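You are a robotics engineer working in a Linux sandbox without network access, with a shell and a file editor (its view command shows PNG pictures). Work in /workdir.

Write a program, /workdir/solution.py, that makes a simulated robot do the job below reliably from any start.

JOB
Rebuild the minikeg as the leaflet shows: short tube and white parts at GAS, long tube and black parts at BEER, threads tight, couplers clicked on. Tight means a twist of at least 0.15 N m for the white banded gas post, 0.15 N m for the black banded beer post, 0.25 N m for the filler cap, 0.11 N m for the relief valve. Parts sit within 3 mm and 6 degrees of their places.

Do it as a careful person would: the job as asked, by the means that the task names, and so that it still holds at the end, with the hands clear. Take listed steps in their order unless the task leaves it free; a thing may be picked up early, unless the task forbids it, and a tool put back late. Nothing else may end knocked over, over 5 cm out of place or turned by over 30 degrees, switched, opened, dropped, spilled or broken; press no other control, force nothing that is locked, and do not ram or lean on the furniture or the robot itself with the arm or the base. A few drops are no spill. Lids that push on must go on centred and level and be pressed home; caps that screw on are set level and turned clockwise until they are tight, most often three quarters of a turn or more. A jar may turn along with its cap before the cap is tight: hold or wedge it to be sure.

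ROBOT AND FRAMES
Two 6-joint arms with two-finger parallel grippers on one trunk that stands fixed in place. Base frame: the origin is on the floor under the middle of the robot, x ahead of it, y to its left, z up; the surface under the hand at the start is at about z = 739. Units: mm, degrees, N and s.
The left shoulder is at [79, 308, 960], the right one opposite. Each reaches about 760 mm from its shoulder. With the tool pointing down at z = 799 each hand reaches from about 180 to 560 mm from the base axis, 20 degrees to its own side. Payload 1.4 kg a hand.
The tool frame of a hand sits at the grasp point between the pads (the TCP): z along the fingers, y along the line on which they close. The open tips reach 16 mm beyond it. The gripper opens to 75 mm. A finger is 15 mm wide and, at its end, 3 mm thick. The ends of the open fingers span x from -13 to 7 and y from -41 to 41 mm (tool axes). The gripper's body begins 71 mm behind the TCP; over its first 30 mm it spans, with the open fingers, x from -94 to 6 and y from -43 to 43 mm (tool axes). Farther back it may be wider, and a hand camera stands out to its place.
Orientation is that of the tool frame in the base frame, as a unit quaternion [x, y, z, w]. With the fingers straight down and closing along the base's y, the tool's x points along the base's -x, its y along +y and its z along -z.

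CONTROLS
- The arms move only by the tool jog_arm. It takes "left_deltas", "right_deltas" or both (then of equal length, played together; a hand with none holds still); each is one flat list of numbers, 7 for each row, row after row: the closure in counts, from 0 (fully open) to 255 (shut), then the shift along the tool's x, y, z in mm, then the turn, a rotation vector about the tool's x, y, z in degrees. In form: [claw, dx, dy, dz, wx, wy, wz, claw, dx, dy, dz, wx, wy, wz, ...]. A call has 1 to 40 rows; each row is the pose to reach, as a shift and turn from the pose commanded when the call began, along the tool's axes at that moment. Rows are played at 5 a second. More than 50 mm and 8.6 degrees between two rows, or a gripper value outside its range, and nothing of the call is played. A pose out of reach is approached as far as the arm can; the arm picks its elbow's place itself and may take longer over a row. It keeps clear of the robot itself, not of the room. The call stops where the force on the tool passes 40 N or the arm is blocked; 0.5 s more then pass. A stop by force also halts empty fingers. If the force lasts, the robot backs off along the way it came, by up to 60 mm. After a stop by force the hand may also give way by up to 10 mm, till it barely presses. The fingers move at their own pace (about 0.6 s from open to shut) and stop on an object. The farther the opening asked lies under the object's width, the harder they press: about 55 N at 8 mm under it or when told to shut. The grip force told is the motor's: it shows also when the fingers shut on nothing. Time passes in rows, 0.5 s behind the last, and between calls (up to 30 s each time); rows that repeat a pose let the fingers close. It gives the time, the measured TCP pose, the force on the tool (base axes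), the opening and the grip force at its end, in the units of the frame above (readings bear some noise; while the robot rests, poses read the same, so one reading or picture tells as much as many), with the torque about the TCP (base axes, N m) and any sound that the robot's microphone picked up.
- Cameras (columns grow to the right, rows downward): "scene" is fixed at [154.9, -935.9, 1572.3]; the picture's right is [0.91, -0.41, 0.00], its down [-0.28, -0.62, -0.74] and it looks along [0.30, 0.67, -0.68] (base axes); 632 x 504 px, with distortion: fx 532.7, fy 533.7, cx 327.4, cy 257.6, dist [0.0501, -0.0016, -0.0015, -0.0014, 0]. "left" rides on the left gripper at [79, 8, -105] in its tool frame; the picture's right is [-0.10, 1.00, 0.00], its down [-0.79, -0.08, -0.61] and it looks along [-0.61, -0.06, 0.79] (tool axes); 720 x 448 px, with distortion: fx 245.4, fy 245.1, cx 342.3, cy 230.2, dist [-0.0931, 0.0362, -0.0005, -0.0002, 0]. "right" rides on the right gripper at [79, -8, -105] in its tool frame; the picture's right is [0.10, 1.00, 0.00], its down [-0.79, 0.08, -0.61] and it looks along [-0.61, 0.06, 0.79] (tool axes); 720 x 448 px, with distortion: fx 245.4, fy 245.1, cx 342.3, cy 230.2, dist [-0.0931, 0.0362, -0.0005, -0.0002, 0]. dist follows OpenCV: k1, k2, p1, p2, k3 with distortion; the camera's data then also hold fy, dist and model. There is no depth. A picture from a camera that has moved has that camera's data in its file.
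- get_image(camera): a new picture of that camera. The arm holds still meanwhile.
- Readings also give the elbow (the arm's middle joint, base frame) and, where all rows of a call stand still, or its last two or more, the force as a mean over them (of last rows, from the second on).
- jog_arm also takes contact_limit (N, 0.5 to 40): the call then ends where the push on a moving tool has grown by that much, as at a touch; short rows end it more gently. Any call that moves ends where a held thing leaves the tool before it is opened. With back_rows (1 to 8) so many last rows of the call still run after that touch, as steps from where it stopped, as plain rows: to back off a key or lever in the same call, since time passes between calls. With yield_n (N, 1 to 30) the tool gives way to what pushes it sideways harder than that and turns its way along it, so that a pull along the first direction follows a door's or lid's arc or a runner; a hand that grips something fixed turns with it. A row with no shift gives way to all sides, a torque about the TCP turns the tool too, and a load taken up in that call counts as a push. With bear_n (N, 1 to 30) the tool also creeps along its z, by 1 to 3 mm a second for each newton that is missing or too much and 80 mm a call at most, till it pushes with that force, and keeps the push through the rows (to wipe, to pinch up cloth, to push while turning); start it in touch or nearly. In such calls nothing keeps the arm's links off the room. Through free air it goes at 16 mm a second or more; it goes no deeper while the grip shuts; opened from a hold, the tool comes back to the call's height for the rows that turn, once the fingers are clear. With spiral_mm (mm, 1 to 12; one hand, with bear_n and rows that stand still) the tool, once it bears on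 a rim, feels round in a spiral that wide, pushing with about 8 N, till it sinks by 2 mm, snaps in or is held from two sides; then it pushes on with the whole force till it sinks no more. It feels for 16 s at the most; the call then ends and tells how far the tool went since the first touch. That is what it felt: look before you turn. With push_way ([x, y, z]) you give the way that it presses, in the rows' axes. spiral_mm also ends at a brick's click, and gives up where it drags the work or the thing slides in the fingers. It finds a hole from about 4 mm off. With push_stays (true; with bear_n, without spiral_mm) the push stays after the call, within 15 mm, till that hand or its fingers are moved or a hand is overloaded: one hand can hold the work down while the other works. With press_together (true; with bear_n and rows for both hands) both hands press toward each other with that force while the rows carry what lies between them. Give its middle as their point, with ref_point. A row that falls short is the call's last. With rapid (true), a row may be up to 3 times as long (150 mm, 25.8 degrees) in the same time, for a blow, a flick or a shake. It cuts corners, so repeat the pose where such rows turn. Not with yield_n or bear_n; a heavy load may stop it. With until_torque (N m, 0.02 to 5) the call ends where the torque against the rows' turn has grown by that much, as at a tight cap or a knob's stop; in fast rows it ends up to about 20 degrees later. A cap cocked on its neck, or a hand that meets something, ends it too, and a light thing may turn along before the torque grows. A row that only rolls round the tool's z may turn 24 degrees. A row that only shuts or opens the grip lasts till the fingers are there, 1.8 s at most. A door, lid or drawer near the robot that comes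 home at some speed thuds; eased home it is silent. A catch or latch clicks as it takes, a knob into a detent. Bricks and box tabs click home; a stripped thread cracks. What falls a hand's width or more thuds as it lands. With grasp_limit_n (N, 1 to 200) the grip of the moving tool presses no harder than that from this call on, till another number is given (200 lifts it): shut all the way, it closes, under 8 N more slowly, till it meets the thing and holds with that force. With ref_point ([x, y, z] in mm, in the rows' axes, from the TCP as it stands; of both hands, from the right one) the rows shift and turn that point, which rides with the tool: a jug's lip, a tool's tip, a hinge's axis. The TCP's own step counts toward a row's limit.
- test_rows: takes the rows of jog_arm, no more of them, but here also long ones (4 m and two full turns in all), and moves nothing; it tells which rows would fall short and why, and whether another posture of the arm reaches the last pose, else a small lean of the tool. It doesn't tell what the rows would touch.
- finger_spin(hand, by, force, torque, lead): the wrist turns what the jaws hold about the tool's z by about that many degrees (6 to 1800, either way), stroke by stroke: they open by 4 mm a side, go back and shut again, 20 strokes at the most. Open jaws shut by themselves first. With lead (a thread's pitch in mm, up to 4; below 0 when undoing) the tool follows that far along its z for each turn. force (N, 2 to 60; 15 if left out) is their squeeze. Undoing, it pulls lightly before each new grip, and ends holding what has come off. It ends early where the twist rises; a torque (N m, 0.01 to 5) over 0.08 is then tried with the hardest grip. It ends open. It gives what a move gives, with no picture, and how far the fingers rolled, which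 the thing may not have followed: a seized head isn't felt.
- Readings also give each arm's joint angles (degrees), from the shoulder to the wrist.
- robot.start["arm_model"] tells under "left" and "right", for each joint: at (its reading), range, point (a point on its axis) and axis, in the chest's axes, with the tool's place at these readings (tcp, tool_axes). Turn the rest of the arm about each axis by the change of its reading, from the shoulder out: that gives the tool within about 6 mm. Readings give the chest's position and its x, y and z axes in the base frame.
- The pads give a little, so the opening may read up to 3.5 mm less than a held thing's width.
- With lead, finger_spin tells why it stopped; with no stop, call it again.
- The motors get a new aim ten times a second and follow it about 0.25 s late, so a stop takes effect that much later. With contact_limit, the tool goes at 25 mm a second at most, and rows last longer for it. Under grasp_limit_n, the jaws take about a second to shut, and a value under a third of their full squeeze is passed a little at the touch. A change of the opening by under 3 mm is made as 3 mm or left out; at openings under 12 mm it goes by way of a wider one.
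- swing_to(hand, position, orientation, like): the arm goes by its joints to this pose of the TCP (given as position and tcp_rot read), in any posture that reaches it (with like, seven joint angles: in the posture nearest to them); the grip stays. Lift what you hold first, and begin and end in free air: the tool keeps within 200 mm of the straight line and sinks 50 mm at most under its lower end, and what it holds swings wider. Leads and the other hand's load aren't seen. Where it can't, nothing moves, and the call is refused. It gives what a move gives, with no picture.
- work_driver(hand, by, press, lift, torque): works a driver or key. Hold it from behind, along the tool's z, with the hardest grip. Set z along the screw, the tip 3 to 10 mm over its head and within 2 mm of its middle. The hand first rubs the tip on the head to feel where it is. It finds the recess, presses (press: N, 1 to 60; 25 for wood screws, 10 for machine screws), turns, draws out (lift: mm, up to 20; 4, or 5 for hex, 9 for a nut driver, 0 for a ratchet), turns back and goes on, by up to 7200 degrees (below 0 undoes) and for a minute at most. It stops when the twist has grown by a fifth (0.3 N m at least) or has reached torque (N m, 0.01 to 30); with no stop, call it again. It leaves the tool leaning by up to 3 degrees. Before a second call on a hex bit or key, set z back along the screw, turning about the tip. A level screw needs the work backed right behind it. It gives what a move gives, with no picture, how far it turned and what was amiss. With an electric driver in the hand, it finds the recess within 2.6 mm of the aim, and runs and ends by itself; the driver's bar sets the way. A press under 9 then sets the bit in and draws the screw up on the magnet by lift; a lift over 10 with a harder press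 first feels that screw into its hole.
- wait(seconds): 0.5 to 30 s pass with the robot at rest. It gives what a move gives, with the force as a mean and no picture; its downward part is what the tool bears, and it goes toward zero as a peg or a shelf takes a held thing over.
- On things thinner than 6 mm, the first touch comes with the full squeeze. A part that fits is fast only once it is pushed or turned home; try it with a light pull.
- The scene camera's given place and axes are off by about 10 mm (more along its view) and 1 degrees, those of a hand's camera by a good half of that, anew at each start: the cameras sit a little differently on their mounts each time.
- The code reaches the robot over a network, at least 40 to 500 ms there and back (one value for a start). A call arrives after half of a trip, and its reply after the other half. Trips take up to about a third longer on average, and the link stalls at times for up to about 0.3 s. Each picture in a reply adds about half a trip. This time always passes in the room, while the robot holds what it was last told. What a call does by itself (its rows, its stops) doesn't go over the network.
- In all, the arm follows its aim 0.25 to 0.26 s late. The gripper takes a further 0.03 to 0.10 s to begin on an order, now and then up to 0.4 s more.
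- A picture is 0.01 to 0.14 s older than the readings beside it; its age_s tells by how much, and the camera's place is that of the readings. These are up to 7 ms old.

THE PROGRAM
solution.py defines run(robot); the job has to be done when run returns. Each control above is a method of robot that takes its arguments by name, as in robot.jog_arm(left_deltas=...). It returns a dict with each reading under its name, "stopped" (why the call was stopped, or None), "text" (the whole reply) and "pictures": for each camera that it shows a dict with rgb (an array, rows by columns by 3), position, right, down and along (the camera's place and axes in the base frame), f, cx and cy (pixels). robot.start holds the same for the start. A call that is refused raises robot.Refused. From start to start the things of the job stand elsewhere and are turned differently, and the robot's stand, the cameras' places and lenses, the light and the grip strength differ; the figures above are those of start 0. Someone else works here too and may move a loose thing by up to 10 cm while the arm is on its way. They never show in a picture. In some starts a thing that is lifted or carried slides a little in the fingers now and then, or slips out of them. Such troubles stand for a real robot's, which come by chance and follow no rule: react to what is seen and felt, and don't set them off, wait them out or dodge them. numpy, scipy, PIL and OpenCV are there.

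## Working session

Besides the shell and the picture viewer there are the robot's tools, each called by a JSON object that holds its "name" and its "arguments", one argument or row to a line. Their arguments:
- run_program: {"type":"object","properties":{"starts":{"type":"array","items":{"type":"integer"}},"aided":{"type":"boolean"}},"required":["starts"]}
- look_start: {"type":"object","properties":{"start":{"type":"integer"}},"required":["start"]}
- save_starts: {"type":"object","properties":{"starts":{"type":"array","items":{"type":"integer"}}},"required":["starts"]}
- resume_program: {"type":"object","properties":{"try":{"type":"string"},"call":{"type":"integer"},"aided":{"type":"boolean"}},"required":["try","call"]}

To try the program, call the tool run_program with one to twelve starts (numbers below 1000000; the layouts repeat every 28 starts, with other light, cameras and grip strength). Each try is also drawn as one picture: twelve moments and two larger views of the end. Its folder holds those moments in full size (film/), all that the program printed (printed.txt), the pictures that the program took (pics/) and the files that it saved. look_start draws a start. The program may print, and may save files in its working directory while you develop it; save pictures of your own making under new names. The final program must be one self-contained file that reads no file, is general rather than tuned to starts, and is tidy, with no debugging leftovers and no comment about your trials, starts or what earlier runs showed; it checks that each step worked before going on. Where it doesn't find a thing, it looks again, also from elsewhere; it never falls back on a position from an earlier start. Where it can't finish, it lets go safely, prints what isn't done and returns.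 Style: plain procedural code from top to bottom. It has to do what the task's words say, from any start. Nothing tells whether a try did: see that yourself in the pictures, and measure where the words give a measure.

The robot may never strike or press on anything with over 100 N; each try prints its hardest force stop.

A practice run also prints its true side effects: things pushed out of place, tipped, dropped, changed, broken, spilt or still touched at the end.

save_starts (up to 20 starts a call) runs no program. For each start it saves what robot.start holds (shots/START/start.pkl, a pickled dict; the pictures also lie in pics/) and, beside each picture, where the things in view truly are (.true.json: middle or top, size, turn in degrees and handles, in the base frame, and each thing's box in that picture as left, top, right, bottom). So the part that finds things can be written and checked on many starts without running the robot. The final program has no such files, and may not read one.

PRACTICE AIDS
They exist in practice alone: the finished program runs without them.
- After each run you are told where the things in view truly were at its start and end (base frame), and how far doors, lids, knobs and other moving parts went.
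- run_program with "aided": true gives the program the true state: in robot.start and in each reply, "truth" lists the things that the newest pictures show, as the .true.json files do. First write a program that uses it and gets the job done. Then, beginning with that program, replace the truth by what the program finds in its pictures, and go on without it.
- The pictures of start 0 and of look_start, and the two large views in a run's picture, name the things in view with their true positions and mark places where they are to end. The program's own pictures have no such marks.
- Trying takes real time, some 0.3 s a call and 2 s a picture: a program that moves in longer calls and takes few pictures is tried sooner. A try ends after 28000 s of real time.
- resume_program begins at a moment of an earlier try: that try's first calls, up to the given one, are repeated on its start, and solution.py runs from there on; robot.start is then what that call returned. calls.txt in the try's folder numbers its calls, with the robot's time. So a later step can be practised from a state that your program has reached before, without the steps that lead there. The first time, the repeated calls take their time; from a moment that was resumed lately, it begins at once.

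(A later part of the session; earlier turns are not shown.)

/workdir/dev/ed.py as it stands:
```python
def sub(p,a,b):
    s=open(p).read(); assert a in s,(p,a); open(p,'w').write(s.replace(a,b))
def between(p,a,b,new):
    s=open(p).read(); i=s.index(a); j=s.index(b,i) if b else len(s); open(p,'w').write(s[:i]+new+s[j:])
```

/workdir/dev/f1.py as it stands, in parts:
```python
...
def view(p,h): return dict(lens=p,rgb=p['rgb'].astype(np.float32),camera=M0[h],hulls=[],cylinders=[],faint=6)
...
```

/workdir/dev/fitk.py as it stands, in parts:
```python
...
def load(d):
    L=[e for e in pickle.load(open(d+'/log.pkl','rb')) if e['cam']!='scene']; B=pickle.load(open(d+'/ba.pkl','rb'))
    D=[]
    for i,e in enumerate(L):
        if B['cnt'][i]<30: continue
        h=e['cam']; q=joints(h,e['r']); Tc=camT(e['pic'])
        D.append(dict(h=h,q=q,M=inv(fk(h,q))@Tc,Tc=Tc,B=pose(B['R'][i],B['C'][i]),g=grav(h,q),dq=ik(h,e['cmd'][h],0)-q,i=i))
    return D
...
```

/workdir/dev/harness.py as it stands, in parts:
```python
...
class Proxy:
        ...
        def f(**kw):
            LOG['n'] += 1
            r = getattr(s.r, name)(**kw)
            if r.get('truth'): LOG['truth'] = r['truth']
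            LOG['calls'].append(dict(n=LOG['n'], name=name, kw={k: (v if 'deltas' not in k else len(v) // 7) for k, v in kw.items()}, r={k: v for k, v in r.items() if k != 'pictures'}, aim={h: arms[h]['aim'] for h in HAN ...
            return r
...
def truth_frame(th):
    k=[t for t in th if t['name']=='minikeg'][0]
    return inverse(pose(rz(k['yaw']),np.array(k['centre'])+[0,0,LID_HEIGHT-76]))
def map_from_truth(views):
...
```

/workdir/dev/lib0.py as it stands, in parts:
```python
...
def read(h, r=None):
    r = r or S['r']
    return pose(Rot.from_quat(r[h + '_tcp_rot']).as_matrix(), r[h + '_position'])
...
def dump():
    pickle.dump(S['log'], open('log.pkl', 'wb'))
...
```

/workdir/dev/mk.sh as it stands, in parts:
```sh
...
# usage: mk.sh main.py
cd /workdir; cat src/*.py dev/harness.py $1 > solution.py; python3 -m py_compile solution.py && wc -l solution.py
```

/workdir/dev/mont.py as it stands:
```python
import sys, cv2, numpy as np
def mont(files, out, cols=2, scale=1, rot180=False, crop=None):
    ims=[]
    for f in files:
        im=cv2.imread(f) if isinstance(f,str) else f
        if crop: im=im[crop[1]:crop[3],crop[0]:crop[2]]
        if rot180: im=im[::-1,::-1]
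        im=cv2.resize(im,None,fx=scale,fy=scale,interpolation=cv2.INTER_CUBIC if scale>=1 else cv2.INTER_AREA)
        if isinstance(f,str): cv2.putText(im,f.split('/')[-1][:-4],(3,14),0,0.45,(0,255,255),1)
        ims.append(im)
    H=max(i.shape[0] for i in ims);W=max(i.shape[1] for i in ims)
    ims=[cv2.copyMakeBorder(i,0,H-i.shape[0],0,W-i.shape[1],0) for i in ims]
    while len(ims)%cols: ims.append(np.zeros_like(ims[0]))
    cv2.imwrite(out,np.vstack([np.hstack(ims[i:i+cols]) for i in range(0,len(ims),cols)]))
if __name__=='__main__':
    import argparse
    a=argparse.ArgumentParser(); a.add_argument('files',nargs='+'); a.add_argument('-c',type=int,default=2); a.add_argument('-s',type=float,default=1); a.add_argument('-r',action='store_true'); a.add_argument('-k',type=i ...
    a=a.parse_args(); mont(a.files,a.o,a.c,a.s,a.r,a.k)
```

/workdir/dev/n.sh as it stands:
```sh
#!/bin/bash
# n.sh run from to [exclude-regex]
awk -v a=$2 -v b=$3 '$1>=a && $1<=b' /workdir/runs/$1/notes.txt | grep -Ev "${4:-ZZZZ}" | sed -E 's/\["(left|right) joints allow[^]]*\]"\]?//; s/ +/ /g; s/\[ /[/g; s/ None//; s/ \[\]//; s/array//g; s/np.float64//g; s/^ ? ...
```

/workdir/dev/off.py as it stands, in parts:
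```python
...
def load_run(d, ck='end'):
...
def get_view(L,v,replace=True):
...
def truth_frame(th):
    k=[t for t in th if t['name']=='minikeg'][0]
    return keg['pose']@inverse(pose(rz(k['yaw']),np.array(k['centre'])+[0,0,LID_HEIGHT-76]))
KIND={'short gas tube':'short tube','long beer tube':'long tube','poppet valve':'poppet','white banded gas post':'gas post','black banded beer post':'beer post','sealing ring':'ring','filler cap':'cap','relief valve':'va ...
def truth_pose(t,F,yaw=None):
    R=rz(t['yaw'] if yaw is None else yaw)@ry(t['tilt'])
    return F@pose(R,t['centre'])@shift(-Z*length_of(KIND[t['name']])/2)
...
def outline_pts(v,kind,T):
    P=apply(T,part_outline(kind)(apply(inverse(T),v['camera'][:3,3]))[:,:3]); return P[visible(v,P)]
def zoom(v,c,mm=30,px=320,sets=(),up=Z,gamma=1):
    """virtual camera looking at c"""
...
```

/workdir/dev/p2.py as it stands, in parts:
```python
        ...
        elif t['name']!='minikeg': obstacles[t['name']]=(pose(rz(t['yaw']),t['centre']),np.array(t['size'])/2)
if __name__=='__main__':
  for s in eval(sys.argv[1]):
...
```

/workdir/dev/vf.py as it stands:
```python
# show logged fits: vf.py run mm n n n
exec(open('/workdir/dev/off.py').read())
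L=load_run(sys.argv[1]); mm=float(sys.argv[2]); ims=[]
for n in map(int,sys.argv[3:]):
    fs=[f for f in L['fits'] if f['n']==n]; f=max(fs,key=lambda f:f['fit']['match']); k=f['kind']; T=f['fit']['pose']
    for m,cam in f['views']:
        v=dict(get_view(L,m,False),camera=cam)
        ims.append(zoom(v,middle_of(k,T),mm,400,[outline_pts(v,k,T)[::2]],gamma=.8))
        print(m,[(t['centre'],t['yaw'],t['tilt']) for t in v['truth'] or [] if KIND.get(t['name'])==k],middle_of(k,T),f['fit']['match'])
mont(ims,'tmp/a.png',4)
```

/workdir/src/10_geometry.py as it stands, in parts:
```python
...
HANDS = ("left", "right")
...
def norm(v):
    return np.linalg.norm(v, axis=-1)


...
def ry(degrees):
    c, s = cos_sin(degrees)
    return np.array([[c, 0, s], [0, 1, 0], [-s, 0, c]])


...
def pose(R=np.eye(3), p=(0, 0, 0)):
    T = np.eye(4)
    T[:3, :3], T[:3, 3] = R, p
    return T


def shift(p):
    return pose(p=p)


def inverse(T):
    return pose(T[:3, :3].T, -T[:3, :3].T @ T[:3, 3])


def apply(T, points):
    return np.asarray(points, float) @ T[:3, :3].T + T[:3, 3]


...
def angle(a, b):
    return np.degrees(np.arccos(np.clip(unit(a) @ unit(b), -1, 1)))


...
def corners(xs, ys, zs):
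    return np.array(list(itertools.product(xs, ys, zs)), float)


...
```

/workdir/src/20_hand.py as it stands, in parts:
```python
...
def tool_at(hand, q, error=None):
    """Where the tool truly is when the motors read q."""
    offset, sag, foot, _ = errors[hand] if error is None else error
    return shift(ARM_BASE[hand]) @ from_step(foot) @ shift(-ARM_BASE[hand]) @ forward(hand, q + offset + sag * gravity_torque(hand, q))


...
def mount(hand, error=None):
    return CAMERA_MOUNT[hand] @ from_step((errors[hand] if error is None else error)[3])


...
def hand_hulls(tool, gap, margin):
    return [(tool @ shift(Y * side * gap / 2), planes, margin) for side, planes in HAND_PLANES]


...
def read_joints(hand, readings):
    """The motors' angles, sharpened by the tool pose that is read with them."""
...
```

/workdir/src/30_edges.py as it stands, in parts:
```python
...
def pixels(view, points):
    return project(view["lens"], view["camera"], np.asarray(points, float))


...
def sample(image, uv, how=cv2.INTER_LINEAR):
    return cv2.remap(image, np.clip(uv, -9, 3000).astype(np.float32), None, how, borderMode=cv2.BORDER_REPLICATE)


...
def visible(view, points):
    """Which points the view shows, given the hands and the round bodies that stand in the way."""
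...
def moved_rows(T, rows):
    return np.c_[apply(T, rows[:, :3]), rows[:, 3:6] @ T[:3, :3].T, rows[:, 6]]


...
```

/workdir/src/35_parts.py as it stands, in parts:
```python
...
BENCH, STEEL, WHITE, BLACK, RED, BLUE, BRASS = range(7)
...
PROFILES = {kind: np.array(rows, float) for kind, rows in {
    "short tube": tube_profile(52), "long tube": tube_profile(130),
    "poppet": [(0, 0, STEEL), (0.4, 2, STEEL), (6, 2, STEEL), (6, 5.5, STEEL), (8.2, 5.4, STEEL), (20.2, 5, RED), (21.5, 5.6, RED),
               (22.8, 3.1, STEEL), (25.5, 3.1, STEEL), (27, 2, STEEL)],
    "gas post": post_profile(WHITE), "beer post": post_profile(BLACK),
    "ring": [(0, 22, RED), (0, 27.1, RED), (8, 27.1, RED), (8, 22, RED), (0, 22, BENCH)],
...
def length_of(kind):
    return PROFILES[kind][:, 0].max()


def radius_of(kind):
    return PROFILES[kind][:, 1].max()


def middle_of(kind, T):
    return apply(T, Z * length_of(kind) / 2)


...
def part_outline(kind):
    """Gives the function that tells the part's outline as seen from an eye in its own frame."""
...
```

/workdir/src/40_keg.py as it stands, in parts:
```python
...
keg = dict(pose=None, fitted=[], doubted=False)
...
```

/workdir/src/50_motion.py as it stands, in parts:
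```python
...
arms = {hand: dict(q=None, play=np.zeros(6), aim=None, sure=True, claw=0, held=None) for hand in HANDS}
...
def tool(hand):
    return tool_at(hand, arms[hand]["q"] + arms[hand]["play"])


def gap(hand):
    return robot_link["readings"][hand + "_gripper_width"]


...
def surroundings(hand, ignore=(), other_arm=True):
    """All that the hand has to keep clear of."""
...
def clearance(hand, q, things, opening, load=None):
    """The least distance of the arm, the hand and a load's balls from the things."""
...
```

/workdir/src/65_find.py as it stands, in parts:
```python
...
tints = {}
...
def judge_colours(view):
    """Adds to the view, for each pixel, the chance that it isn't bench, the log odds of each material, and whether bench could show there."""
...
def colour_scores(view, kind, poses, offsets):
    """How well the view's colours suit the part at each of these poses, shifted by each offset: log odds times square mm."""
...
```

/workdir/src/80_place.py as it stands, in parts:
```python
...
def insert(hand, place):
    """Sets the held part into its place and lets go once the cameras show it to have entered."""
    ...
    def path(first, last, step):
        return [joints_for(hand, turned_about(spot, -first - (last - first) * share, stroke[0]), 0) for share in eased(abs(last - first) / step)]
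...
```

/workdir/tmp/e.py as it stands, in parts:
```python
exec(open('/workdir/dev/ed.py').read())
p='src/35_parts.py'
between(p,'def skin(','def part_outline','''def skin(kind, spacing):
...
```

```bash
cd /workdir && W=110 dev/n.sh 033_start5 131 302 "anchor|CHECK" | sed -E 's/(held fit [0-9.]+ [0-9]+ \[[^]]*\]).*/\1/'; export OMP_NUM_THREADS=1; python3 dev/vf.py 033_start8 30 287 290 331 334; cp tmp/a.png tmp/b.png
```

```text
131 inspect long tube 0.75/128/-114.2 0.29/246/14.3 0.75/128/-114.2 0.30/246/14.1
131 versus long tube end [47.97 -28.01 -114.17] tilt 0/0 err [0.26 -0.05 -1.17]
131 PLAN gas poppet ('left', ([30, 0]), (5.8)) ('left', ([30, 0]), (5.8))
135 pick fit gas poppet 0.61 122 [0.78 0.21 -0.45 -0.45 0.15 0. ] 78.97 78.97
138 pick fit gas poppet 0.68 126 [1.23 0.59 -0.69 0.24 -0.23 0.02] -32.47 -32.47
141 at grasp [-0.4 -0.86 0.24 0.29 -0.05 -0.16] width 9.60
148 held fit 0.56 139 [0.34 -0.93 -4.73 -0.03 -0.63 0.01]
148 versus poppet end [-48.11 -27.66 37.05] tilt 1/1 err [0.03 0.53 1.55]
151 held fit 0.55 99 [-2.72 -0.63 -3.57 0.02 0.03 -0.01]
151 versus poppet end [-48.61 -27.64 24.52] tilt 0/1 err [-0.62 0.37 6.02]
153 lower 9 tip [-0.73 -0.85 15.8 ] axis [-0.16 0.07] F [-1.0, 0.0, 4.0] w 9.60
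155 held fit 0.56 92 [0.31 0.06 -2.65 -0. 0.15 0. ]
155 versus poppet end [-47.56 -27.71 17.95] tilt 0/1 err [0.37 2.28 7.45]
157 felt tip [-0.76 0.61 18.33] axis [0.67 -0.01] F [3.3, -3.2, 4.7] w 9.60
159 held fit 0.55 74 [-1.99 0.98 -1.14 0.04 0.17 -0.02]
159 versus poppet end [-48.82 -28.85 20.3 ] tilt 1/1 err [-0.69 0.11 9.8 ]
167 held fit 0.63 86 [-0.36 1.02 -0.42 0.01 -0. -0. ]
167 versus poppet end [-47.8 -29.02 31.53] tilt 0/1 err [-0.77 -0.05 10.03]
171 held fit 0.62 86 [-0.22 0.28 1.32 0.01 -0. -0.01]
171 versus poppet end [-48.06 -29.49 20.01] tilt 0/1 err [-0.02 -0.48 9.51]
180 lower 9 tip [-0.95 -0.85 18.38] axis [0.73 -0.11] F [3.5, -3.7, 7.6] w 9.60
182 held fit 0.58 79 [-1.7 0.05 1.57 0.05 -0.13 -0.03]
182 versus poppet end [-50.54 -30.51 17.88] tilt 1/0 err [-1.34 -3.53 7.38]
184 felt tip [-2.16 -3.63 19.52] axis [1.07 0.91] F [2.9, -4.5, 3.8] w 9.60
186 held fit 0.49 83 [1.31 -0.76 2.67 -0.02 -0.08 0.01]
186 versus poppet end [-50.87 -31.31 16.56] tilt 1/1 err [-1.61 -3.08 6.06]
194 held fit 0.56 151 [-0.86 0.4 1.55 0.03 -0.01 -0.02]
194 versus poppet end [-47.87 -28.55 30.47] tilt 0/2 err [-2.93 -3.57 4.97]
205 held fit 0.55 143 [0.4 -0.86 -2.03 0.1 0.3 -0.06]
205 versus poppet end [-48.68 -28.35 21.94] tilt 0/1 err [-1.6 -2.35 6.44]
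214 lower 9 tip [-2.16 -1.94 16.28] axis [0.79 0.51] F [3.6, -2.3, 5.3] w 9.60
216 held fit 0.58 160 [-1.42 -1.32 0.87 -0. -0.06 -0. ]
216 versus poppet end [-52.28 -30.24 16.25] tilt 1/1 err [-4.08 -3.11 5.75]
218 felt tip [-3.57 -2.34 17.4 ] axis [1.08 0.87] F [3.8, -5.2, 2.2] w 9.60
220 held fit 0.57 145 [2.82 0.59 -1.18 -0.04 -0.01 0.02]
220 versus poppet end [-49.03 -28.6 16.97] tilt 1/1 err [-1.78 -1.39 6.46]
228 held fit 0.56 135 [-0.13 0.8 -0.59 0.03 -0.01 -0.02]
228 versus poppet end [-46.9 -27.96 32.79] tilt 0/1 err [-1.9 -1.98 6.29]
232 held fit 0.56 130 [1.07 -0.52 -2.22 0.04 0.14 -0.02]
232 versus poppet end [-47.23 -26.58 22.63] tilt 0/1 err [-0.17 0.46 8.13]
238 lower 9 tip [-0.58 -0.58 17.07] axis [0.58 0.4 ] F [2.0, -2.3, 7.6] w 9.60
240 held fit 0.51 130 [0.1 -0.32 -1.5 -0.05 -0.02 0.03]
240 versus poppet end [-48.22 -27.76 18.32] tilt 1/1 err [-0.1 1.35 7.82]
242 felt tip [-0.66 0.08 19.39] axis [0.62 0.2 ] F [1.9, -3.1, 5.5] w 9.60
244 held fit 0.51 151 [-0.5 -0.63 0.9 -0.01 0.04 0. ]
244 versus poppet end [-49.71 -28.11 18.87] tilt 1/0 err [-0.57 0.93 8.37]
245 TROUBLE the poppet doesn't go into its place
267 RELOCATE [-0.05 -0.65 -0.43 0. 0.09 0.02]
267 PLAN gas poppet ('right', ([0, 0]), (4.9)) ('right', ([0, 0]), (4.9))
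270 pick fit gas poppet 0.56 119 [2.46 -2.89 0.67 0.13 -0.17 0. ] -196.55 -196.55
273 pick fit gas poppet 0.45 120 [-0.03 -0.39 -0.05 -0.07 -0.07 -0.01] -241.99 -241.99
275 at grasp [-0.67 -0.02 -1.78 -0.34 -0.07 -0.02] width 9.60
282 held fit 0.65 173 [1.59 -0.84 -0.02 0. 0.18 -0. ]
282 versus poppet end [-47.86 -30.24 31.3 ] tilt 0/1 err [-4.87 -5.15 -1.2 ]
289 held fit 0.62 173 [-0.33 -0.2 0.97 -0.03 0.42 -0. ]
289 versus poppet end [-47.24 -27.48 17.72] tilt 0/2 err [-5.24 -5.47 -1.78]
294 lower 9 tip [0.23 -0.41 13.95] axis [-0.09 0.36] F [2.6, 2.1, 5.6] w 9.60
296 held fit 0.69 114 [0.56 0.23 5.32 -0.01 -0. 0. ]
296 versus poppet end [-48.26 -28.66 8.63] tilt 0/2 err [-6.28 -5.58 -8.87]
297 lower 9 tip [-0.26 -0.33 10. ] axis [0.14 -0.05] F [-5.4, -3.6, -1.6] w 9.60
302 inspect poppet 0.47/165/8.0 0.41/233/12.5 0.46/165/8.1 0.42/236/12.7
302 versus poppet end [-49.1 -28.24 8.03] tilt 1/90 err [-24.8 -21.14 14.52]
302 PLAN beer poppet ('left', ([15, 0]), (4.9)) ('left', ([15, 0]), (4.9))
287 [([414.0, -390.0, 750.0], -162.0, 90)] [ 422.47 -385.65  751.12] 0.6363018470896122
290 [([414.0, -390.0, 750.0], -162.0, 90)] [ 423.63 -383.72  752.03] 0.655613123089595
331 [([414.0, -390.0, 750.0], -162.0, 90)] [ 422.69 -386.21  751.14] 0.6345412244644656
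334 [([414.0, -390.0, 750.0], -162.0, 90)] [ 423.74 -383.5   752.26] 0.6469965798979297
```

View /workdir/tmp/b.png

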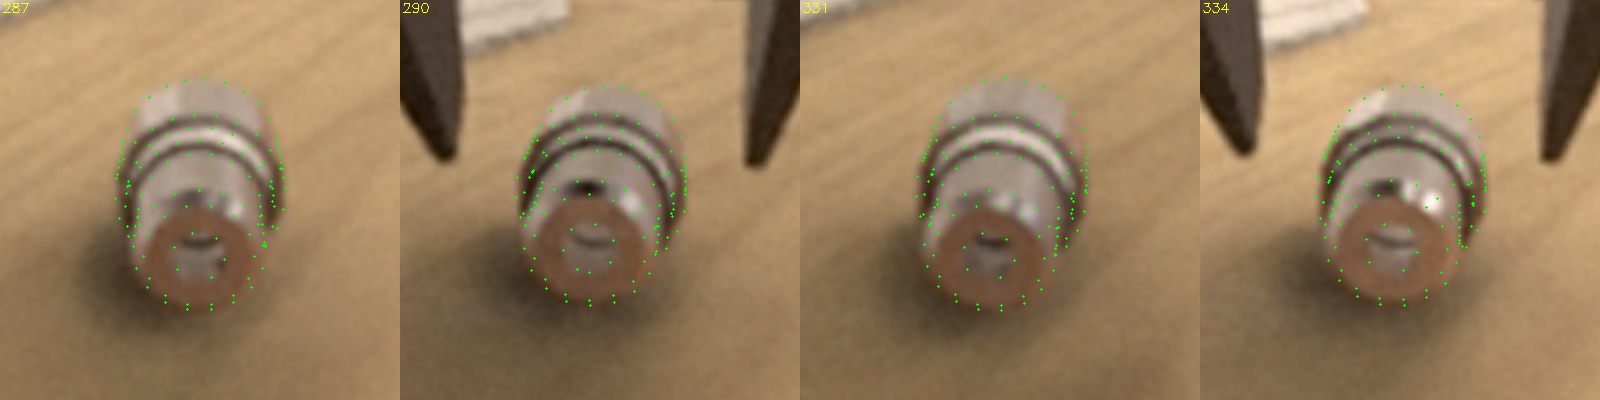

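```bash
cd /workdir && export OMP_NUM_THREADS=1; dev/n.sh 033_start5 145 160 | grep anchor;  dev/n.sh 033_start5 280 302 | grep anchor; python3 dev/vf.py 033_start5 30 148 151 282 289 >/dev/null
```

```text
147 anchor left 0.79 216 [1.15 -0.29 0.52 0.17 -0.09 0.24]
148 anchor right 0.86 213 [1.14 -0.07 0.48 0.11 -0.03 -0. ]
150 anchor left 0.79 243 [1.35 -0.39 0.75 0.16 -0.07 0.25]
151 anchor right 0.87 153 [1.01 0.07 0.4 0.12 -0.02 0.08]
154 anchor left 0.76 247 [1.2 -0.12 0.43 0.17 -0.13 0.17]
155 anchor right 0.85 145 [1.14 0.02 0.28 0.16 -0.03 0.12]
158 anchor left 0.77 246 [0.53 0.27 0.91 0.1 -0.11 -0. ]
159 anchor right 0.85 145 [1.03 0.01 0.31 0.16 0. 0.13]
281 anchor left 0.79 196 [-0.15 0.03 1.95 -0.03 0.09 0.25]
282 anchor right 0.81 236 [0.54 1.56 -0.41 0.01 -0.06 -0.09]
288 anchor left 0.79 196 [-0.13 0.07 1.97 -0.03 0.05 0.26]
289 anchor right 0.82 227 [0.1 1.3 0.5 0.06 -0.07 -0.16]
295 anchor left 0.78 196 [-0.11 -0.11 1.91 -0.03 0.06 0.22]
296 anchor right 0.85 222 [-0.15 1.05 -0.72 0.18 -0. -0.19]
301 anchor left 0.79 196 [-0.15 -0.05 1.93 -0.03 0.05 0.34]
302 anchor right 0.83 274 [-0.23 1.01 0.01 -0.22 0.09 -0.2 ]
```

View /workdir/tmp/a.png

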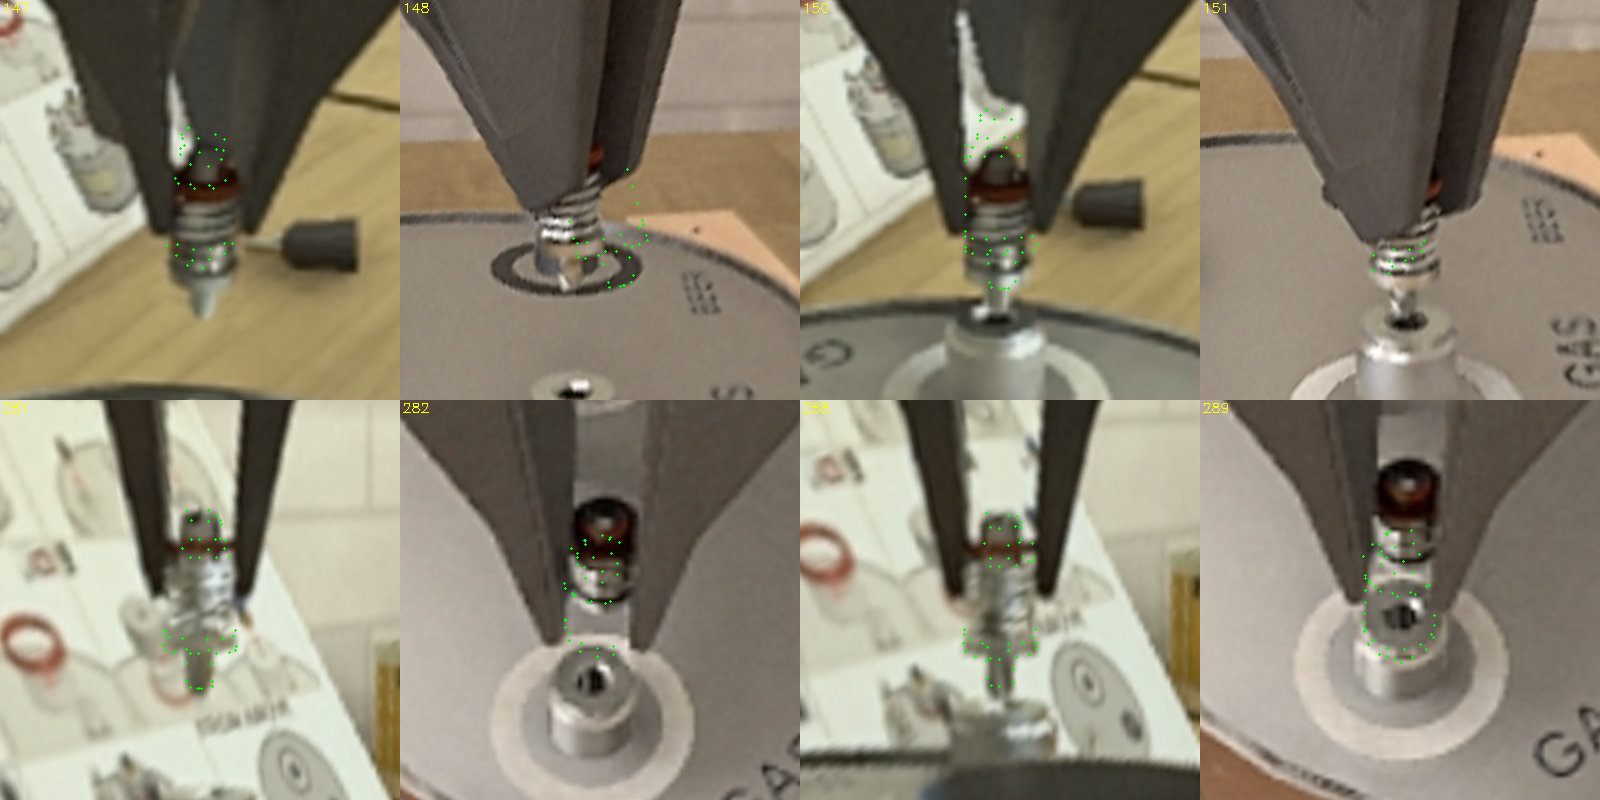

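```bash
cd /workdir && export OMP_NUM_THREADS=1; python3 - <<'E'
exec(open('/workdir/dev/off.py').read())
L=load_run('033_start5','in valve')
for c in L['calls']:
    if 779<=c['n']<=785 and 'clock' in c['r']:
        r=c['r']; print(c['n'],c['kw'],[ (r[h+'_position'],read_joints(h,r).round()) for h in HANDS],[l[:300] for l in r['text'].split('\n') if 'reach' in l])
for h in HANDS: print(h,clearance(h,arms[h]['q'],surroundings(h),gap(h)),clearance(h,arms[h]['q'],surroundings(h,(),False),gap(h)),tool(h)[:3,2])
print(keg['pose'][:3,3])
E
dev/n.sh 033_start8 176 184;  dev/n.sh 033_start3 0 999 | grep -B3 TROUBLE
```

```text
781 {'left_deltas': 1} [([335.0, 3.5, 985.0], array([-69.,  19., 100.,  53., -47.,  97.])), ([429.4, 61.6, 995.3], array([ 35.,  36.,  61.,  57., -42., -68.]))] []
782 {'left_deltas': 1} [([335.1, 3.6, 985.1], array([-69.,  19., 100.,  53., -47.,  97.])), ([429.4, 61.6, 995.3], array([ 35.,  36.,  61.,  57., -42., -68.]))] []
783 {'left_deltas': 7} [([335.1, 5.2, 1030.6], array([-69.,  17.,  93.,  63., -47.,  97.])), ([429.4, 61.6, 995.3], array([ 35.,  36.,  61.,  57., -42., -68.]))] []
784 {'left_deltas': 18, 'rapid': True} [([323.5, 2.0, 1046.4], array([-71.,  17.,  89.,  68., -47.,  94.])), ([429.4, 61.6, 995.3], array([ 35.,  36.,  61.,  57., -42., -68.]))] ['left hand out of reach, approached as far as the arm can: row 1 (row 1: the arm would meet the other arm; short by 6.0 mm and 0.0 degrees)']
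785 {'left_deltas': 1} [([323.5, 2.0, 1046.4], array([-71.,  17.,  89.,  68., -47.,  94.])), ([429.4, 61.6, 995.3], array([ 35.,  36.,  61.,  57., -42., -68.]))] []
left 16.243541173821285 45.93185321968804 [ 0.7   0.16 -0.69]
right 22.689046467998068 50.58959443899773 [-0.14  0.72 -0.68]
[374.81  -1.34 876.61]
176 pick fit beer poppet 0.66 120 [2.36 -0.32 0.36 -0.15 -0.11 -0.01] 155.50 155.50
178 at grasp [3.64 0.37 -0.18 -0.01 0.66 0.19] width 9.80
182 TROUBLE no free way for the right arm
324 CHECKPOINT gas post
324 PLAN beer post ('right', ([-55, -12]), (8.0)) ('right', ([-55, -12]), (8.0))
327 pick fit beer post 0.33 249 [-4.69 2.3 -1.1 -0.33 -0.05 3.77] -1553.74 -1552.87
327 TROUBLE the beer post isn't where it was
--
396 versus beer post end [47.64 -28.19 7.7 ] tilt 2/2 err [0.68 0.56 -1.81]
396 CHECKPOINT in beer post
396 stroke left 15 10.00
396 TROUBLE no free way for the right arm
```

```bash
cd /workdir && export OMP_NUM_THREADS=1; cat > dev/h1.py <<'E'
# build dataset of held measurements: h1.py run...
exec(open('/workdir/dev/off.py').read())
os.makedirs('tmp/held',exist_ok=True)
for run in sys.argv[1:]:
    L=load_run(run); V={v['n']:v for v in L['views']}; out=[]
    for n in sorted({f['n'] for f in L['fits'] if len(f['views'])==2 and any(V[f['views'][0][0]]['held'].values())}):
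        fs=[f for f in L['fits'] if f['n']==n]; f=max(fs,key=lambda f:f['fit']['match']); k=f['kind']
        vs=[dict(V[m],cam=c) for m,c in f['views']]; hand=[h for h in HANDS if vs[0]['held'][h]][0]
        th=(vs[0]['truth'] or [])+(vs[1]['truth'] or [])
        if not [t for t in th if t['name']=='minikeg']: continue
        keg.update(vs[0]['keg']); F=truth_frame(th); ts=[t for t in th if KIND.get(t['name'])==k]
        if not ts: continue
        t=min(ts,key=lambda t:norm(apply(F,t['centre'])-middle_of(k,f['fit']['pose'])))
        out.append(dict(run=run,n=n,kind=k,hand=hand,views=[{a:b for a,b in v.items() if a!='truth'} for v in vs],truth=truth_pose(t,F),tilt=t['tilt'],start=fs[0]['start'],fit=f['fit']['pose']))
    pickle.dump(out,open('tmp/held/%s.pkl'%run,'wb'))
    print(run,' '.join('%s%d:%.1f/%.1f'%(s['kind'][:1]+s['kind'].split()[-1][:3],s['n'],norm(e[:2]),e[2]) for s in out for e in [middle_of(s['kind'],s['fit'])-middle_of(s['kind'],s['truth'])] if norm(e[:2])>1.8 or abs(e[2])>2.5),len(out))
E
python3 dev/h1.py 033_start3 033_start5 033_start8; python3 - <<'E'
import pickle
L=pickle.load(open('/workdir/runs/033_start3/log.pkl','rb'));last=None
for c in L['calls']:
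    for t in c['r'].get('truth') or []:
        if 'beer post' in t['name'] and c['n']<380 and t['centre']!=last: last=t['centre']; print(c['n'],last,t['yaw'],t['tilt'])
E
```

```text
033_start3 gcou685:1.6/8.2 gcou696:2.4/6.7 gcou707:3.4/8.6 gcou711:4.6/9.4 35
033_start5 ppop148:6.5/1.1 ppop151:1.0/4.1 ppop155:2.3/7.4 ppop159:1.1/8.3 ppop167:0.8/10.0 ppop171:0.5/9.5 ppop182:2.4/8.5 ppop186:0.4/6.0 ppop194:4.6/5.0 ppop205:2.8/6.4 ppop216:4.5/8.8 ppop220:4.0/7.2 ppop228:3.8/7.8 ppop232:2.7/10.1 ppop240:3.1/7.5 ppop244:1.1/14.4 ppop282:7.1/-1.2 ppop289:14.1/-2.3 ppop296:8.4/-8.9 ppop318:1.8/-0.2 43
033_start8 ppop151:1.7/3.0 ppop155:1.6/3.4 ppop163:3.1/2.0 ppop206:2.5/6.2 ppop212:1.5/7.2 ppop219:1.2/6.8 ppop223:1.3/8.4 ppop231:0.4/8.2 ppop234:2.7/7.4 ppop239:1.7/8.4 ppop243:2.4/2.2 ppop255:3.8/2.2 ppop261:3.1/-3.7 20
1 [292.0, 174.0, 746.0] -83.0 90
326 [284.0, 116.0, 746.0] -14.0 92
376 [275.0, 87.0, 779.0] -13.0 91
377 [328.0, -14.0, 950.0] 106.0 2
378 [329.0, -15.0, 934.0] 107.0 2
```

```bash
cd /workdir && export OMP_NUM_THREADS=1; cat > dev/h0.py <<'E'
exec(open('/workdir/dev/off.py').read())
def samples(pat='*'): return [s for f in sorted(glob.glob('/workdir/tmp/held/%s.pkl'%pat)) for s in pickle.load(open(f,'rb'))]
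def views_of(s): return [get_view(None,v,False) for v in s['views']]
E
python3 - <<'E'
exec(open('/workdir/dev/h0.py').read())
S={(s['run'][-1],s['n']):s for s in samples()}; ims=[]
print([(k,s['kind']) for k,s in S.items() if 'coup' in s['kind']])
for key in [('3',685),('3',696)]+[k for k,s in S.items() if s['kind']=='beer coupler'][:1]+[('8',206)]:
    s=S[key]
    for v in views_of(s):
        v['camera']=v['cam']; k=s['kind']
        ims.append(zoom(v,middle_of(k,s['truth']),40 if 'coup' in k else 22,400,[outline_pts(v,k,s['truth'])[::2],outline_pts(v,k,s['fit'])[::3]],gamma=.8))
mont(ims,'tmp/a.png',4)
L=pickle.load(open('/workdir/runs/033_start3/log.pkl','rb'))
print([(t['name'],t['size']) for t in L['truth']])
E
```

```text
[(('3', 685), 'gas coupler'), (('3', 696), 'gas coupler'), (('3', 707), 'gas coupler'), (('3', 711), 'gas coupler'), (('3', 746), 'beer coupler'), (('3', 751), 'beer coupler'), (('3', 759), 'beer coupler')]
[('minikeg', [174.0, 171.0, 152.0]), ('short gas tube', [14.0, 14.0, 52.0]), ('poppet valve', [11.0, 11.0, 27.0]), ('long beer tube', [14.0, 14.0, 130.0]), ('poppet valve', [11.0, 11.0, 27.0]), ('sealing ring', [55.0, 54.0, 8.0]), ('white banded gas post', [26.0, 26.0, 41.0]), ('gas coupler', [30.0, 30.0, 60.0]), ('black banded beer post', [26.0, 26.0, 41.0]), ('beer coupler', [30.0, 30.0, 60.0]), ('filler cap', [54.0, 53.0, 28.0]), ('relief valve', [21.0, 20.0, 30.0]), ('tube rack', [120.0, 60.0, 36.0]), ('parts block', [140.0, 50.0, 18.0])]
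```

View /workdir/tmp/a.png

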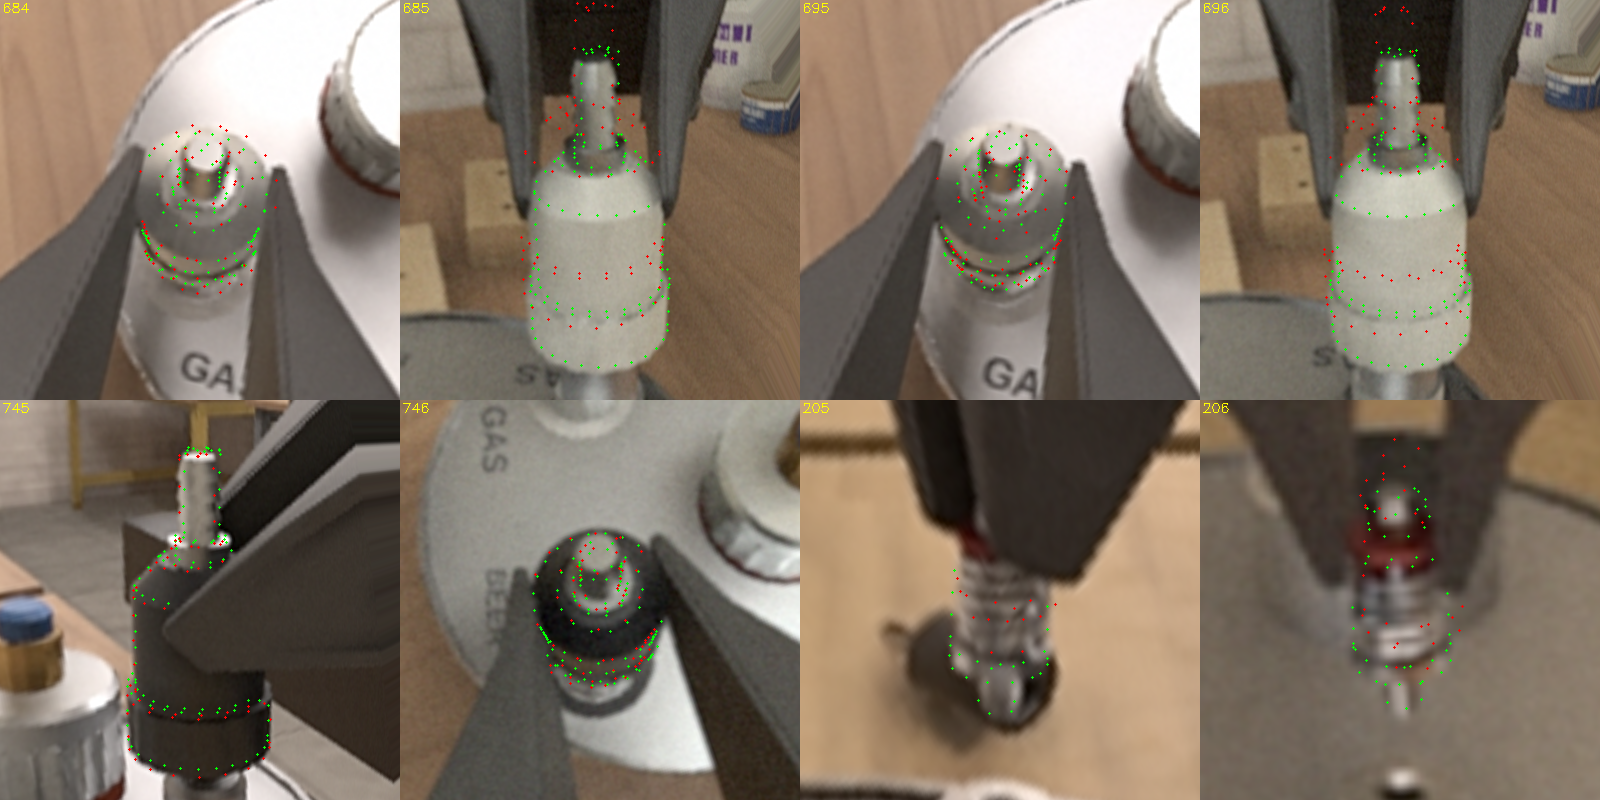

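```bash
cd /workdir && export OMP_NUM_THREADS=1; cat > dev/h2.py <<'E'
exec(open('/workdir/dev/h0.py').read())
PAR=dict(blur=0.6,near=1.0,far=5.0,c=1.0,floor=0.15,power=16,tau=0.03,rel=0.5,colour=0.0,slack=1.0)
def edge_odds(view,centre,half):
    """For eight directions and the pixels about a point, the log odds that an outline runs there; and the first of these pixels."""
    first=np.rint(pixels(view,centre))-half
    image=cv2.GaussianBlur(sample(view['rgb'],first+np.mgrid[:2*half,:2*half].T),(0,0),PAR['blur'])
    grey=image.mean(2,keepdims=True)
    gy,gx=np.gradient(np.dstack([grey,1.3*(image-grey)]),axis=(0,1))
    a,b=(gx*gx-gy*gy).sum(2),2*(gx*gy).sum(2)
    power,way=np.hypot(a,b),np.arctan2(b,a)/2
    grid,across=np.mgrid[:2*half,:2*half].T,np.dstack([np.cos(way),np.sin(way)])
    peak=(power>sample(power,grid+across))&(power>=sample(power,grid-across))
    edge=peak*power/(power+(1.5+PAR['tau']*grey[...,0])**2+PAR['rel']*cv2.GaussianBlur(power,(0,0),3))
    out=[]
    for k in range(8):
        e=(edge*np.cos(way-k*np.pi/8)**PAR['power']).astype(np.float32)*2.5*PAR['near']
        out.append(np.log((cv2.GaussianBlur(e,(0,0),PAR['near'])+PAR['floor'])/(PAR['c']*cv2.GaussianBlur(e,(0,0),PAR['far'])+PAR['floor']*1.3)))
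    return np.pad(np.dstack(out)[1:-1,1:-1],((1,1),(1,1),(0,0))),first
def edge_scores(view,maps,kind,T,offsets):
    odds,first=maps
    rows=moved_rows(T,OUT[kind](apply(inverse(T),view['camera'][:3,3])))
    uv=pixels(view,rows[:,:3]); al=pixels(view,rows[:,:3]+0.1*rows[:,3:6])-uv
    way=np.rint(np.arctan2(al[:,0],-al[:,1])*8/np.pi).astype(int)%8
    w=np.minimum(norm(al)*10*(1+radius_of(kind)/20),2.5)/2.5*visible(view,rows[:,:3])
    uv=np.clip(np.rint(pixels(view,rows[w>0,None,:3]+offsets)-first).astype(int),0,len(odds)-1)
    return w[w>0]@odds[uv[...,1],uv[...,0],way[w>0,None]]
OUT={k:part_outline(k) for k in PROFILES}
def prepare(s):
    vs=views_of(s); hand=s['hand']; own=vs[HANDS.index(hand)]
    D=own['cam']@inverse(own['camera']); T=D@tool_at(hand,own['q'][hand])
    for v in vs:
        v['camera']=v['cam']
        v['hulls']=hand_hulls(T,own['gap'][hand],0.5)[:-2]+(hand_hulls(v['cam']@inverse(mount(v['name'])),v['gap'][v['name']],.5)[:-2] if v is not own else [])
    return vs,T
def search(s,vs,T,P0):
    k=s['kind']; m=middle_of(k,P0); maps=[edge_odds(v,m,int((length_of(k)/2+radius_of(k)+15)*270/norm(v['camera'][:3,3]-m))) for v in vs]
    g=np.arange(-10,10.1,.67); off=corners(g,[-.8,0,.8],g); W=off@T[:3,:3].T; res=[]
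    for turn in ([0] if k=='poppet' else range(-9,10,3)):
        P=shift(m)@pose(T[:3,:3]@ry(turn)@T[:3,:3].T)@shift(-m)@P0
        sc=[edge_scores(v,mp,k,P,W) for v,mp in zip(vs,maps)]
        if PAR['colour']: sc+=[PAR['colour']*colour_scores(v,k,[P],W)[0] for v in vs]
        res.append(sum(sc))
    return np.max(res,0),W+m
def evaluate(S,show=False):
    rng=np.random.default_rng(1); R={}
    for s in S:
        if 'vs' not in s:
            s['vs'],s['T']=prepare(s)
        vs,T=s['vs'],s['T']; k=s['kind']; mt=middle_of(k,s['truth'])
        d=rng.normal(0,2,3); d[1]=-apply(inverse(T),mt)[1] if k not in('ring','long tube') else 0
        sc,M=search(s,vs,T,shift(T[:3,:3]@d)@s['truth'])
        near=norm(M-mt)<2.5; far=norm(M-mt)>4
        R.setdefault(k.replace('gas post','post').replace('beer post','post'),[]).append((sc[near].max(initial=-9),sc[far].max(),norm(M[sc.argmax()]-mt),d[1],s['n']))
    o=''
    for k,r in R.items():
        r=np.array(r); mg=r[:,0]-r[:,1]; o+='%s %d/%d m%.0f/%.0f s%.0f | '%(k[:6],(mg<0).sum(),len(r),np.percentile(mg,10),np.median(mg),np.median(r[:,0]))
        if show: print(k,'y',r[:,3].mean().round(2),r[:,3].std().round(2),r[mg<0].round(1).tolist())
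    return o
if __name__=='__main__':
    S=samples(); t=time.time(); print(evaluate(S,True),time.time()-t)
E
python3 dev/h2.py
```

```text
short tube y 0.41 0.88 []
long tube y 0.0 0.0 []
poppet y 0.07 0.39 [[-6.2, 0.8, 8.2, -0.4, 169.0], [1.5, 8.3, 7.7, -0.7, 148.0], [-8.0, -6.3, 10.7, 0.2, 182.0], [-3.0, -2.4, 3.4, 0.0, 216.0], [-9.0, -5.4, 5.7, 0.3, 220.0], [-0.9, -0.6, 9.7, 0.6, 325.0], [0.3, 4.2, 7.1, 0.6, 332.0], [-3.6, -2.5, 3.9, 0.1, 163.0], [-7.9, -1.0, 8.6, 0.3, 243.0]]
post y 0.04 0.57 [[-9.0, -8.6, 3.4, 0.1, 246.0]]
ring y 0.0 0.0 []
cap y 0.2 0.33 []
valve y -0.09 0.4 []
gas coupler y -0.22 0.41 []
beer coupler y 0.65 0.3 []
short  0/10 m14/18 s42 | long t 0/9 m11/18 s93 | poppet 9/42 m-3/3 s1 | post 1/12 m32/59 s70 | ring 0/6 m42/86 s117 | cap 0/6 m73/87 s88 | valve 0/6 m18/26 s47 | gas co 0/4 m34/41 s51 | beer c 0/3 m72/89 s61 |  23.381941318511963
```

```bash
cd /workdir && export OMP_NUM_THREADS=1; python3 - <<'E'
exec(open('/workdir/dev/h0.py').read())
C=[]
for s in samples():
    if s['kind']=='poppet':
        for v in s['views']:
            w=v['cam'][:3,3]-middle_of('poppet',s['truth']); C.append((norm(w),90-angle(w,Z),s,v))
ims=[];seen=set()
for d,el,s,v in sorted(C,key=lambda c:c[0]):
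    key=(s['run'],v['name'],round(el/12),v['name']==s['hand'])
    if key in seen: continue
    seen.add(key); v=get_view(None,v,False); v['camera']=v['cam']
    im=zoom(v,middle_of('poppet',s['truth']),17,400,[outline_pts(v,'poppet',s['truth'])[::2]],gamma=.8)[:,100:300].copy()
    cv2.putText(im,'%d %d %d'%(v['n'],d,el),(2,12),0,.45,(0,255,255),1); ims.append(im)
mont(ims[:16],'tmp/a.png',8)
E
```

```text
(no output)
```

View /workdir/tmp/a.png

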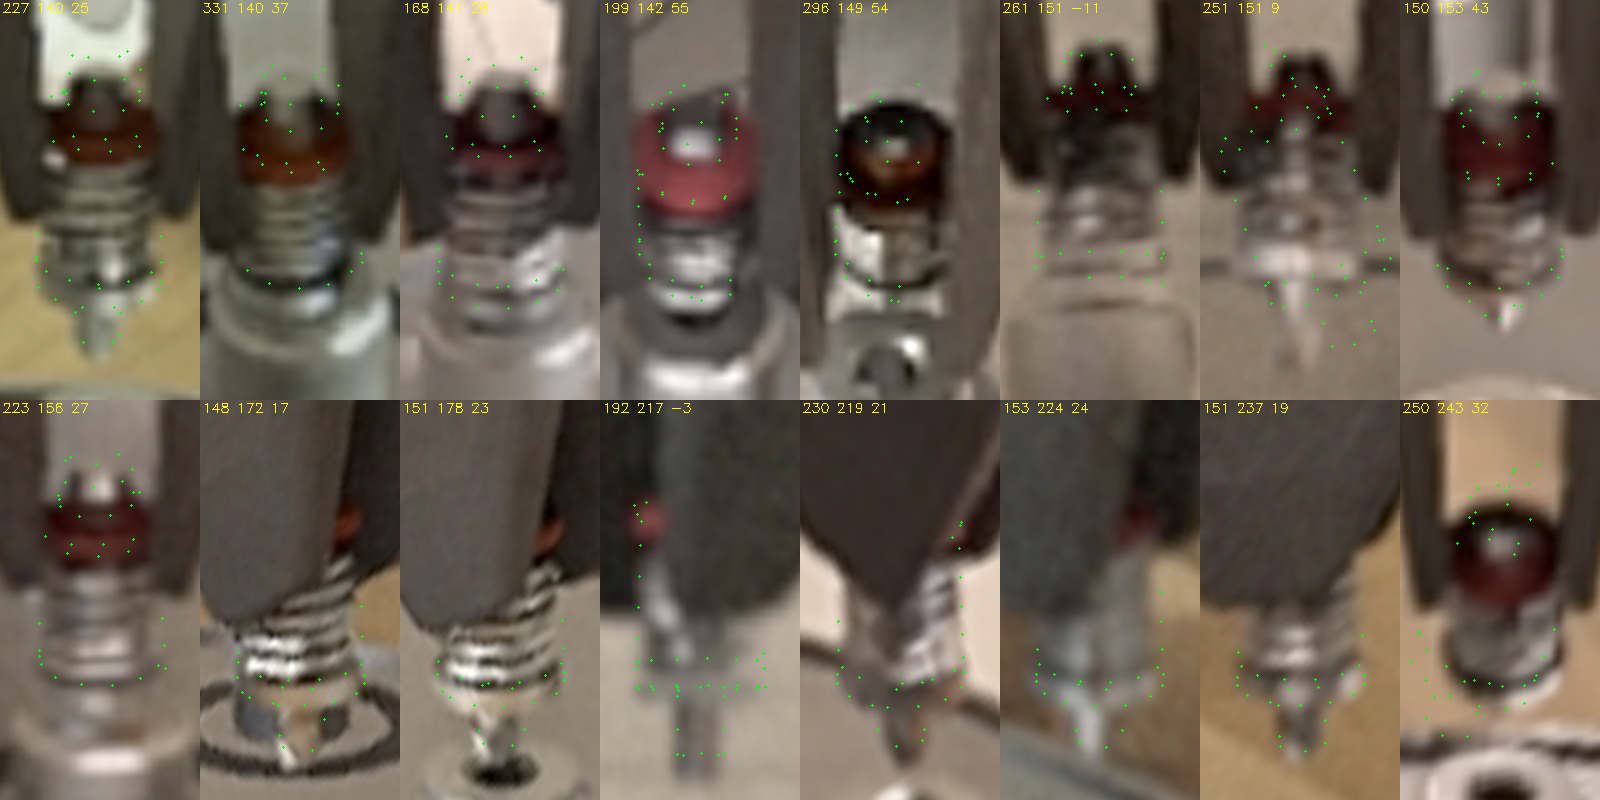

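```bash
cd /workdir && export OMP_NUM_THREADS=1; python3 - <<'E'
import sys; sys.path.insert(0,'dev')
from ed import *
for p in ('dev/off.py','dev/harness.py'): sub(p,'LID_HEIGHT-76','LID_HEIGHT-75')
between('src/35_parts.py','    "poppet": [','    "gas post"','''    "poppet": [(0, 0, STEEL), (0.4, 2, STEEL), (6, 2, STEEL), (6, 5.5, STEEL), (8.2, 5.5, STEEL), (8.2, 4.8, STEEL), (20, 4.8, RED),
               (20.5, 5.5, RED), (22.3, 5.5, RED), (22.8, 3, STEEL), (25.5, 3, STEEL), (27, 2, STEEL)],
''')
E
python3 dev/h1.py 033_start3 033_start5 033_start8 >/dev/null; cat > dev/h3.py <<'E'
__name__='x'; exec(open('/workdir/dev/h2.py').read())
S=[s for s in samples() if s['kind']=='poppet']; last=None
for s in S:
    if s['run']!=last: tints.update(pickle.load(open('runs/%s/ck_end.pkl'%s['run'],'rb'))[1]['tints']); last=s['run']
    s['vs'],s['T']=prepare(s)
    for v in s['vs']:
        v['cylinders'],c=[],v['cylinders']; judge_colours(v); v['cylinders']=c; del v['strange'],v['ground']
base=dict(PAR)
for ch in eval(sys.argv[1]):
    PAR.update(base); PAR.update(ch); print(ch,evaluate(S),flush=True)
E
python3 dev/h3.py "[{},dict(colour=.03),dict(colour=.1),dict(colour=.3),dict(floor=.3),dict(floor=.08),dict(c=.5),dict(rel=0),dict(rel=1.5),dict(tau=.015),dict(tau=.06),dict(power=8),dict(blur=.4),dict(blur=.9),dict(near=.7),dict(near=1.4),dict(far=3)]"
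```

```text
{} poppet 10/42 m-4/5 s5 | 
{'colour': 0.03} poppet 10/42 m-6/6 s9 | 
{'colour': 0.1} poppet 17/42 m-11/2 s17 | 
{'colour': 0.3} poppet 31/42 m-46/-12 s46 | 
{'floor': 0.3} poppet 8/42 m-3/4 s-4 | 
{'floor': 0.08} poppet 10/42 m-5/6 s12 | 
{'c': 0.5} poppet 11/42 m-4/4 s27 | 
{'rel': 0} poppet 11/42 m-3/5 s10 | 
{'rel': 1.5} poppet 9/42 m-4/5 s0 | 
{'tau': 0.015} poppet 10/42 m-4/4 s5 | 
{'tau': 0.06} poppet 10/42 m-4/5 s5 | 
{'power': 8} poppet 10/42 m-4/5 s10 | 
{'blur': 0.4} poppet 9/42 m-4/5 s7 | 
{'blur': 0.9} poppet 11/42 m-5/4 s3 | 
{'near': 0.7} poppet 11/42 m-4/4 s2 | 
{'near': 1.4} poppet 10/42 m-3/5 s8 | 
{'far': 3} poppet 10/42 m-2/5 s-2 | 
```

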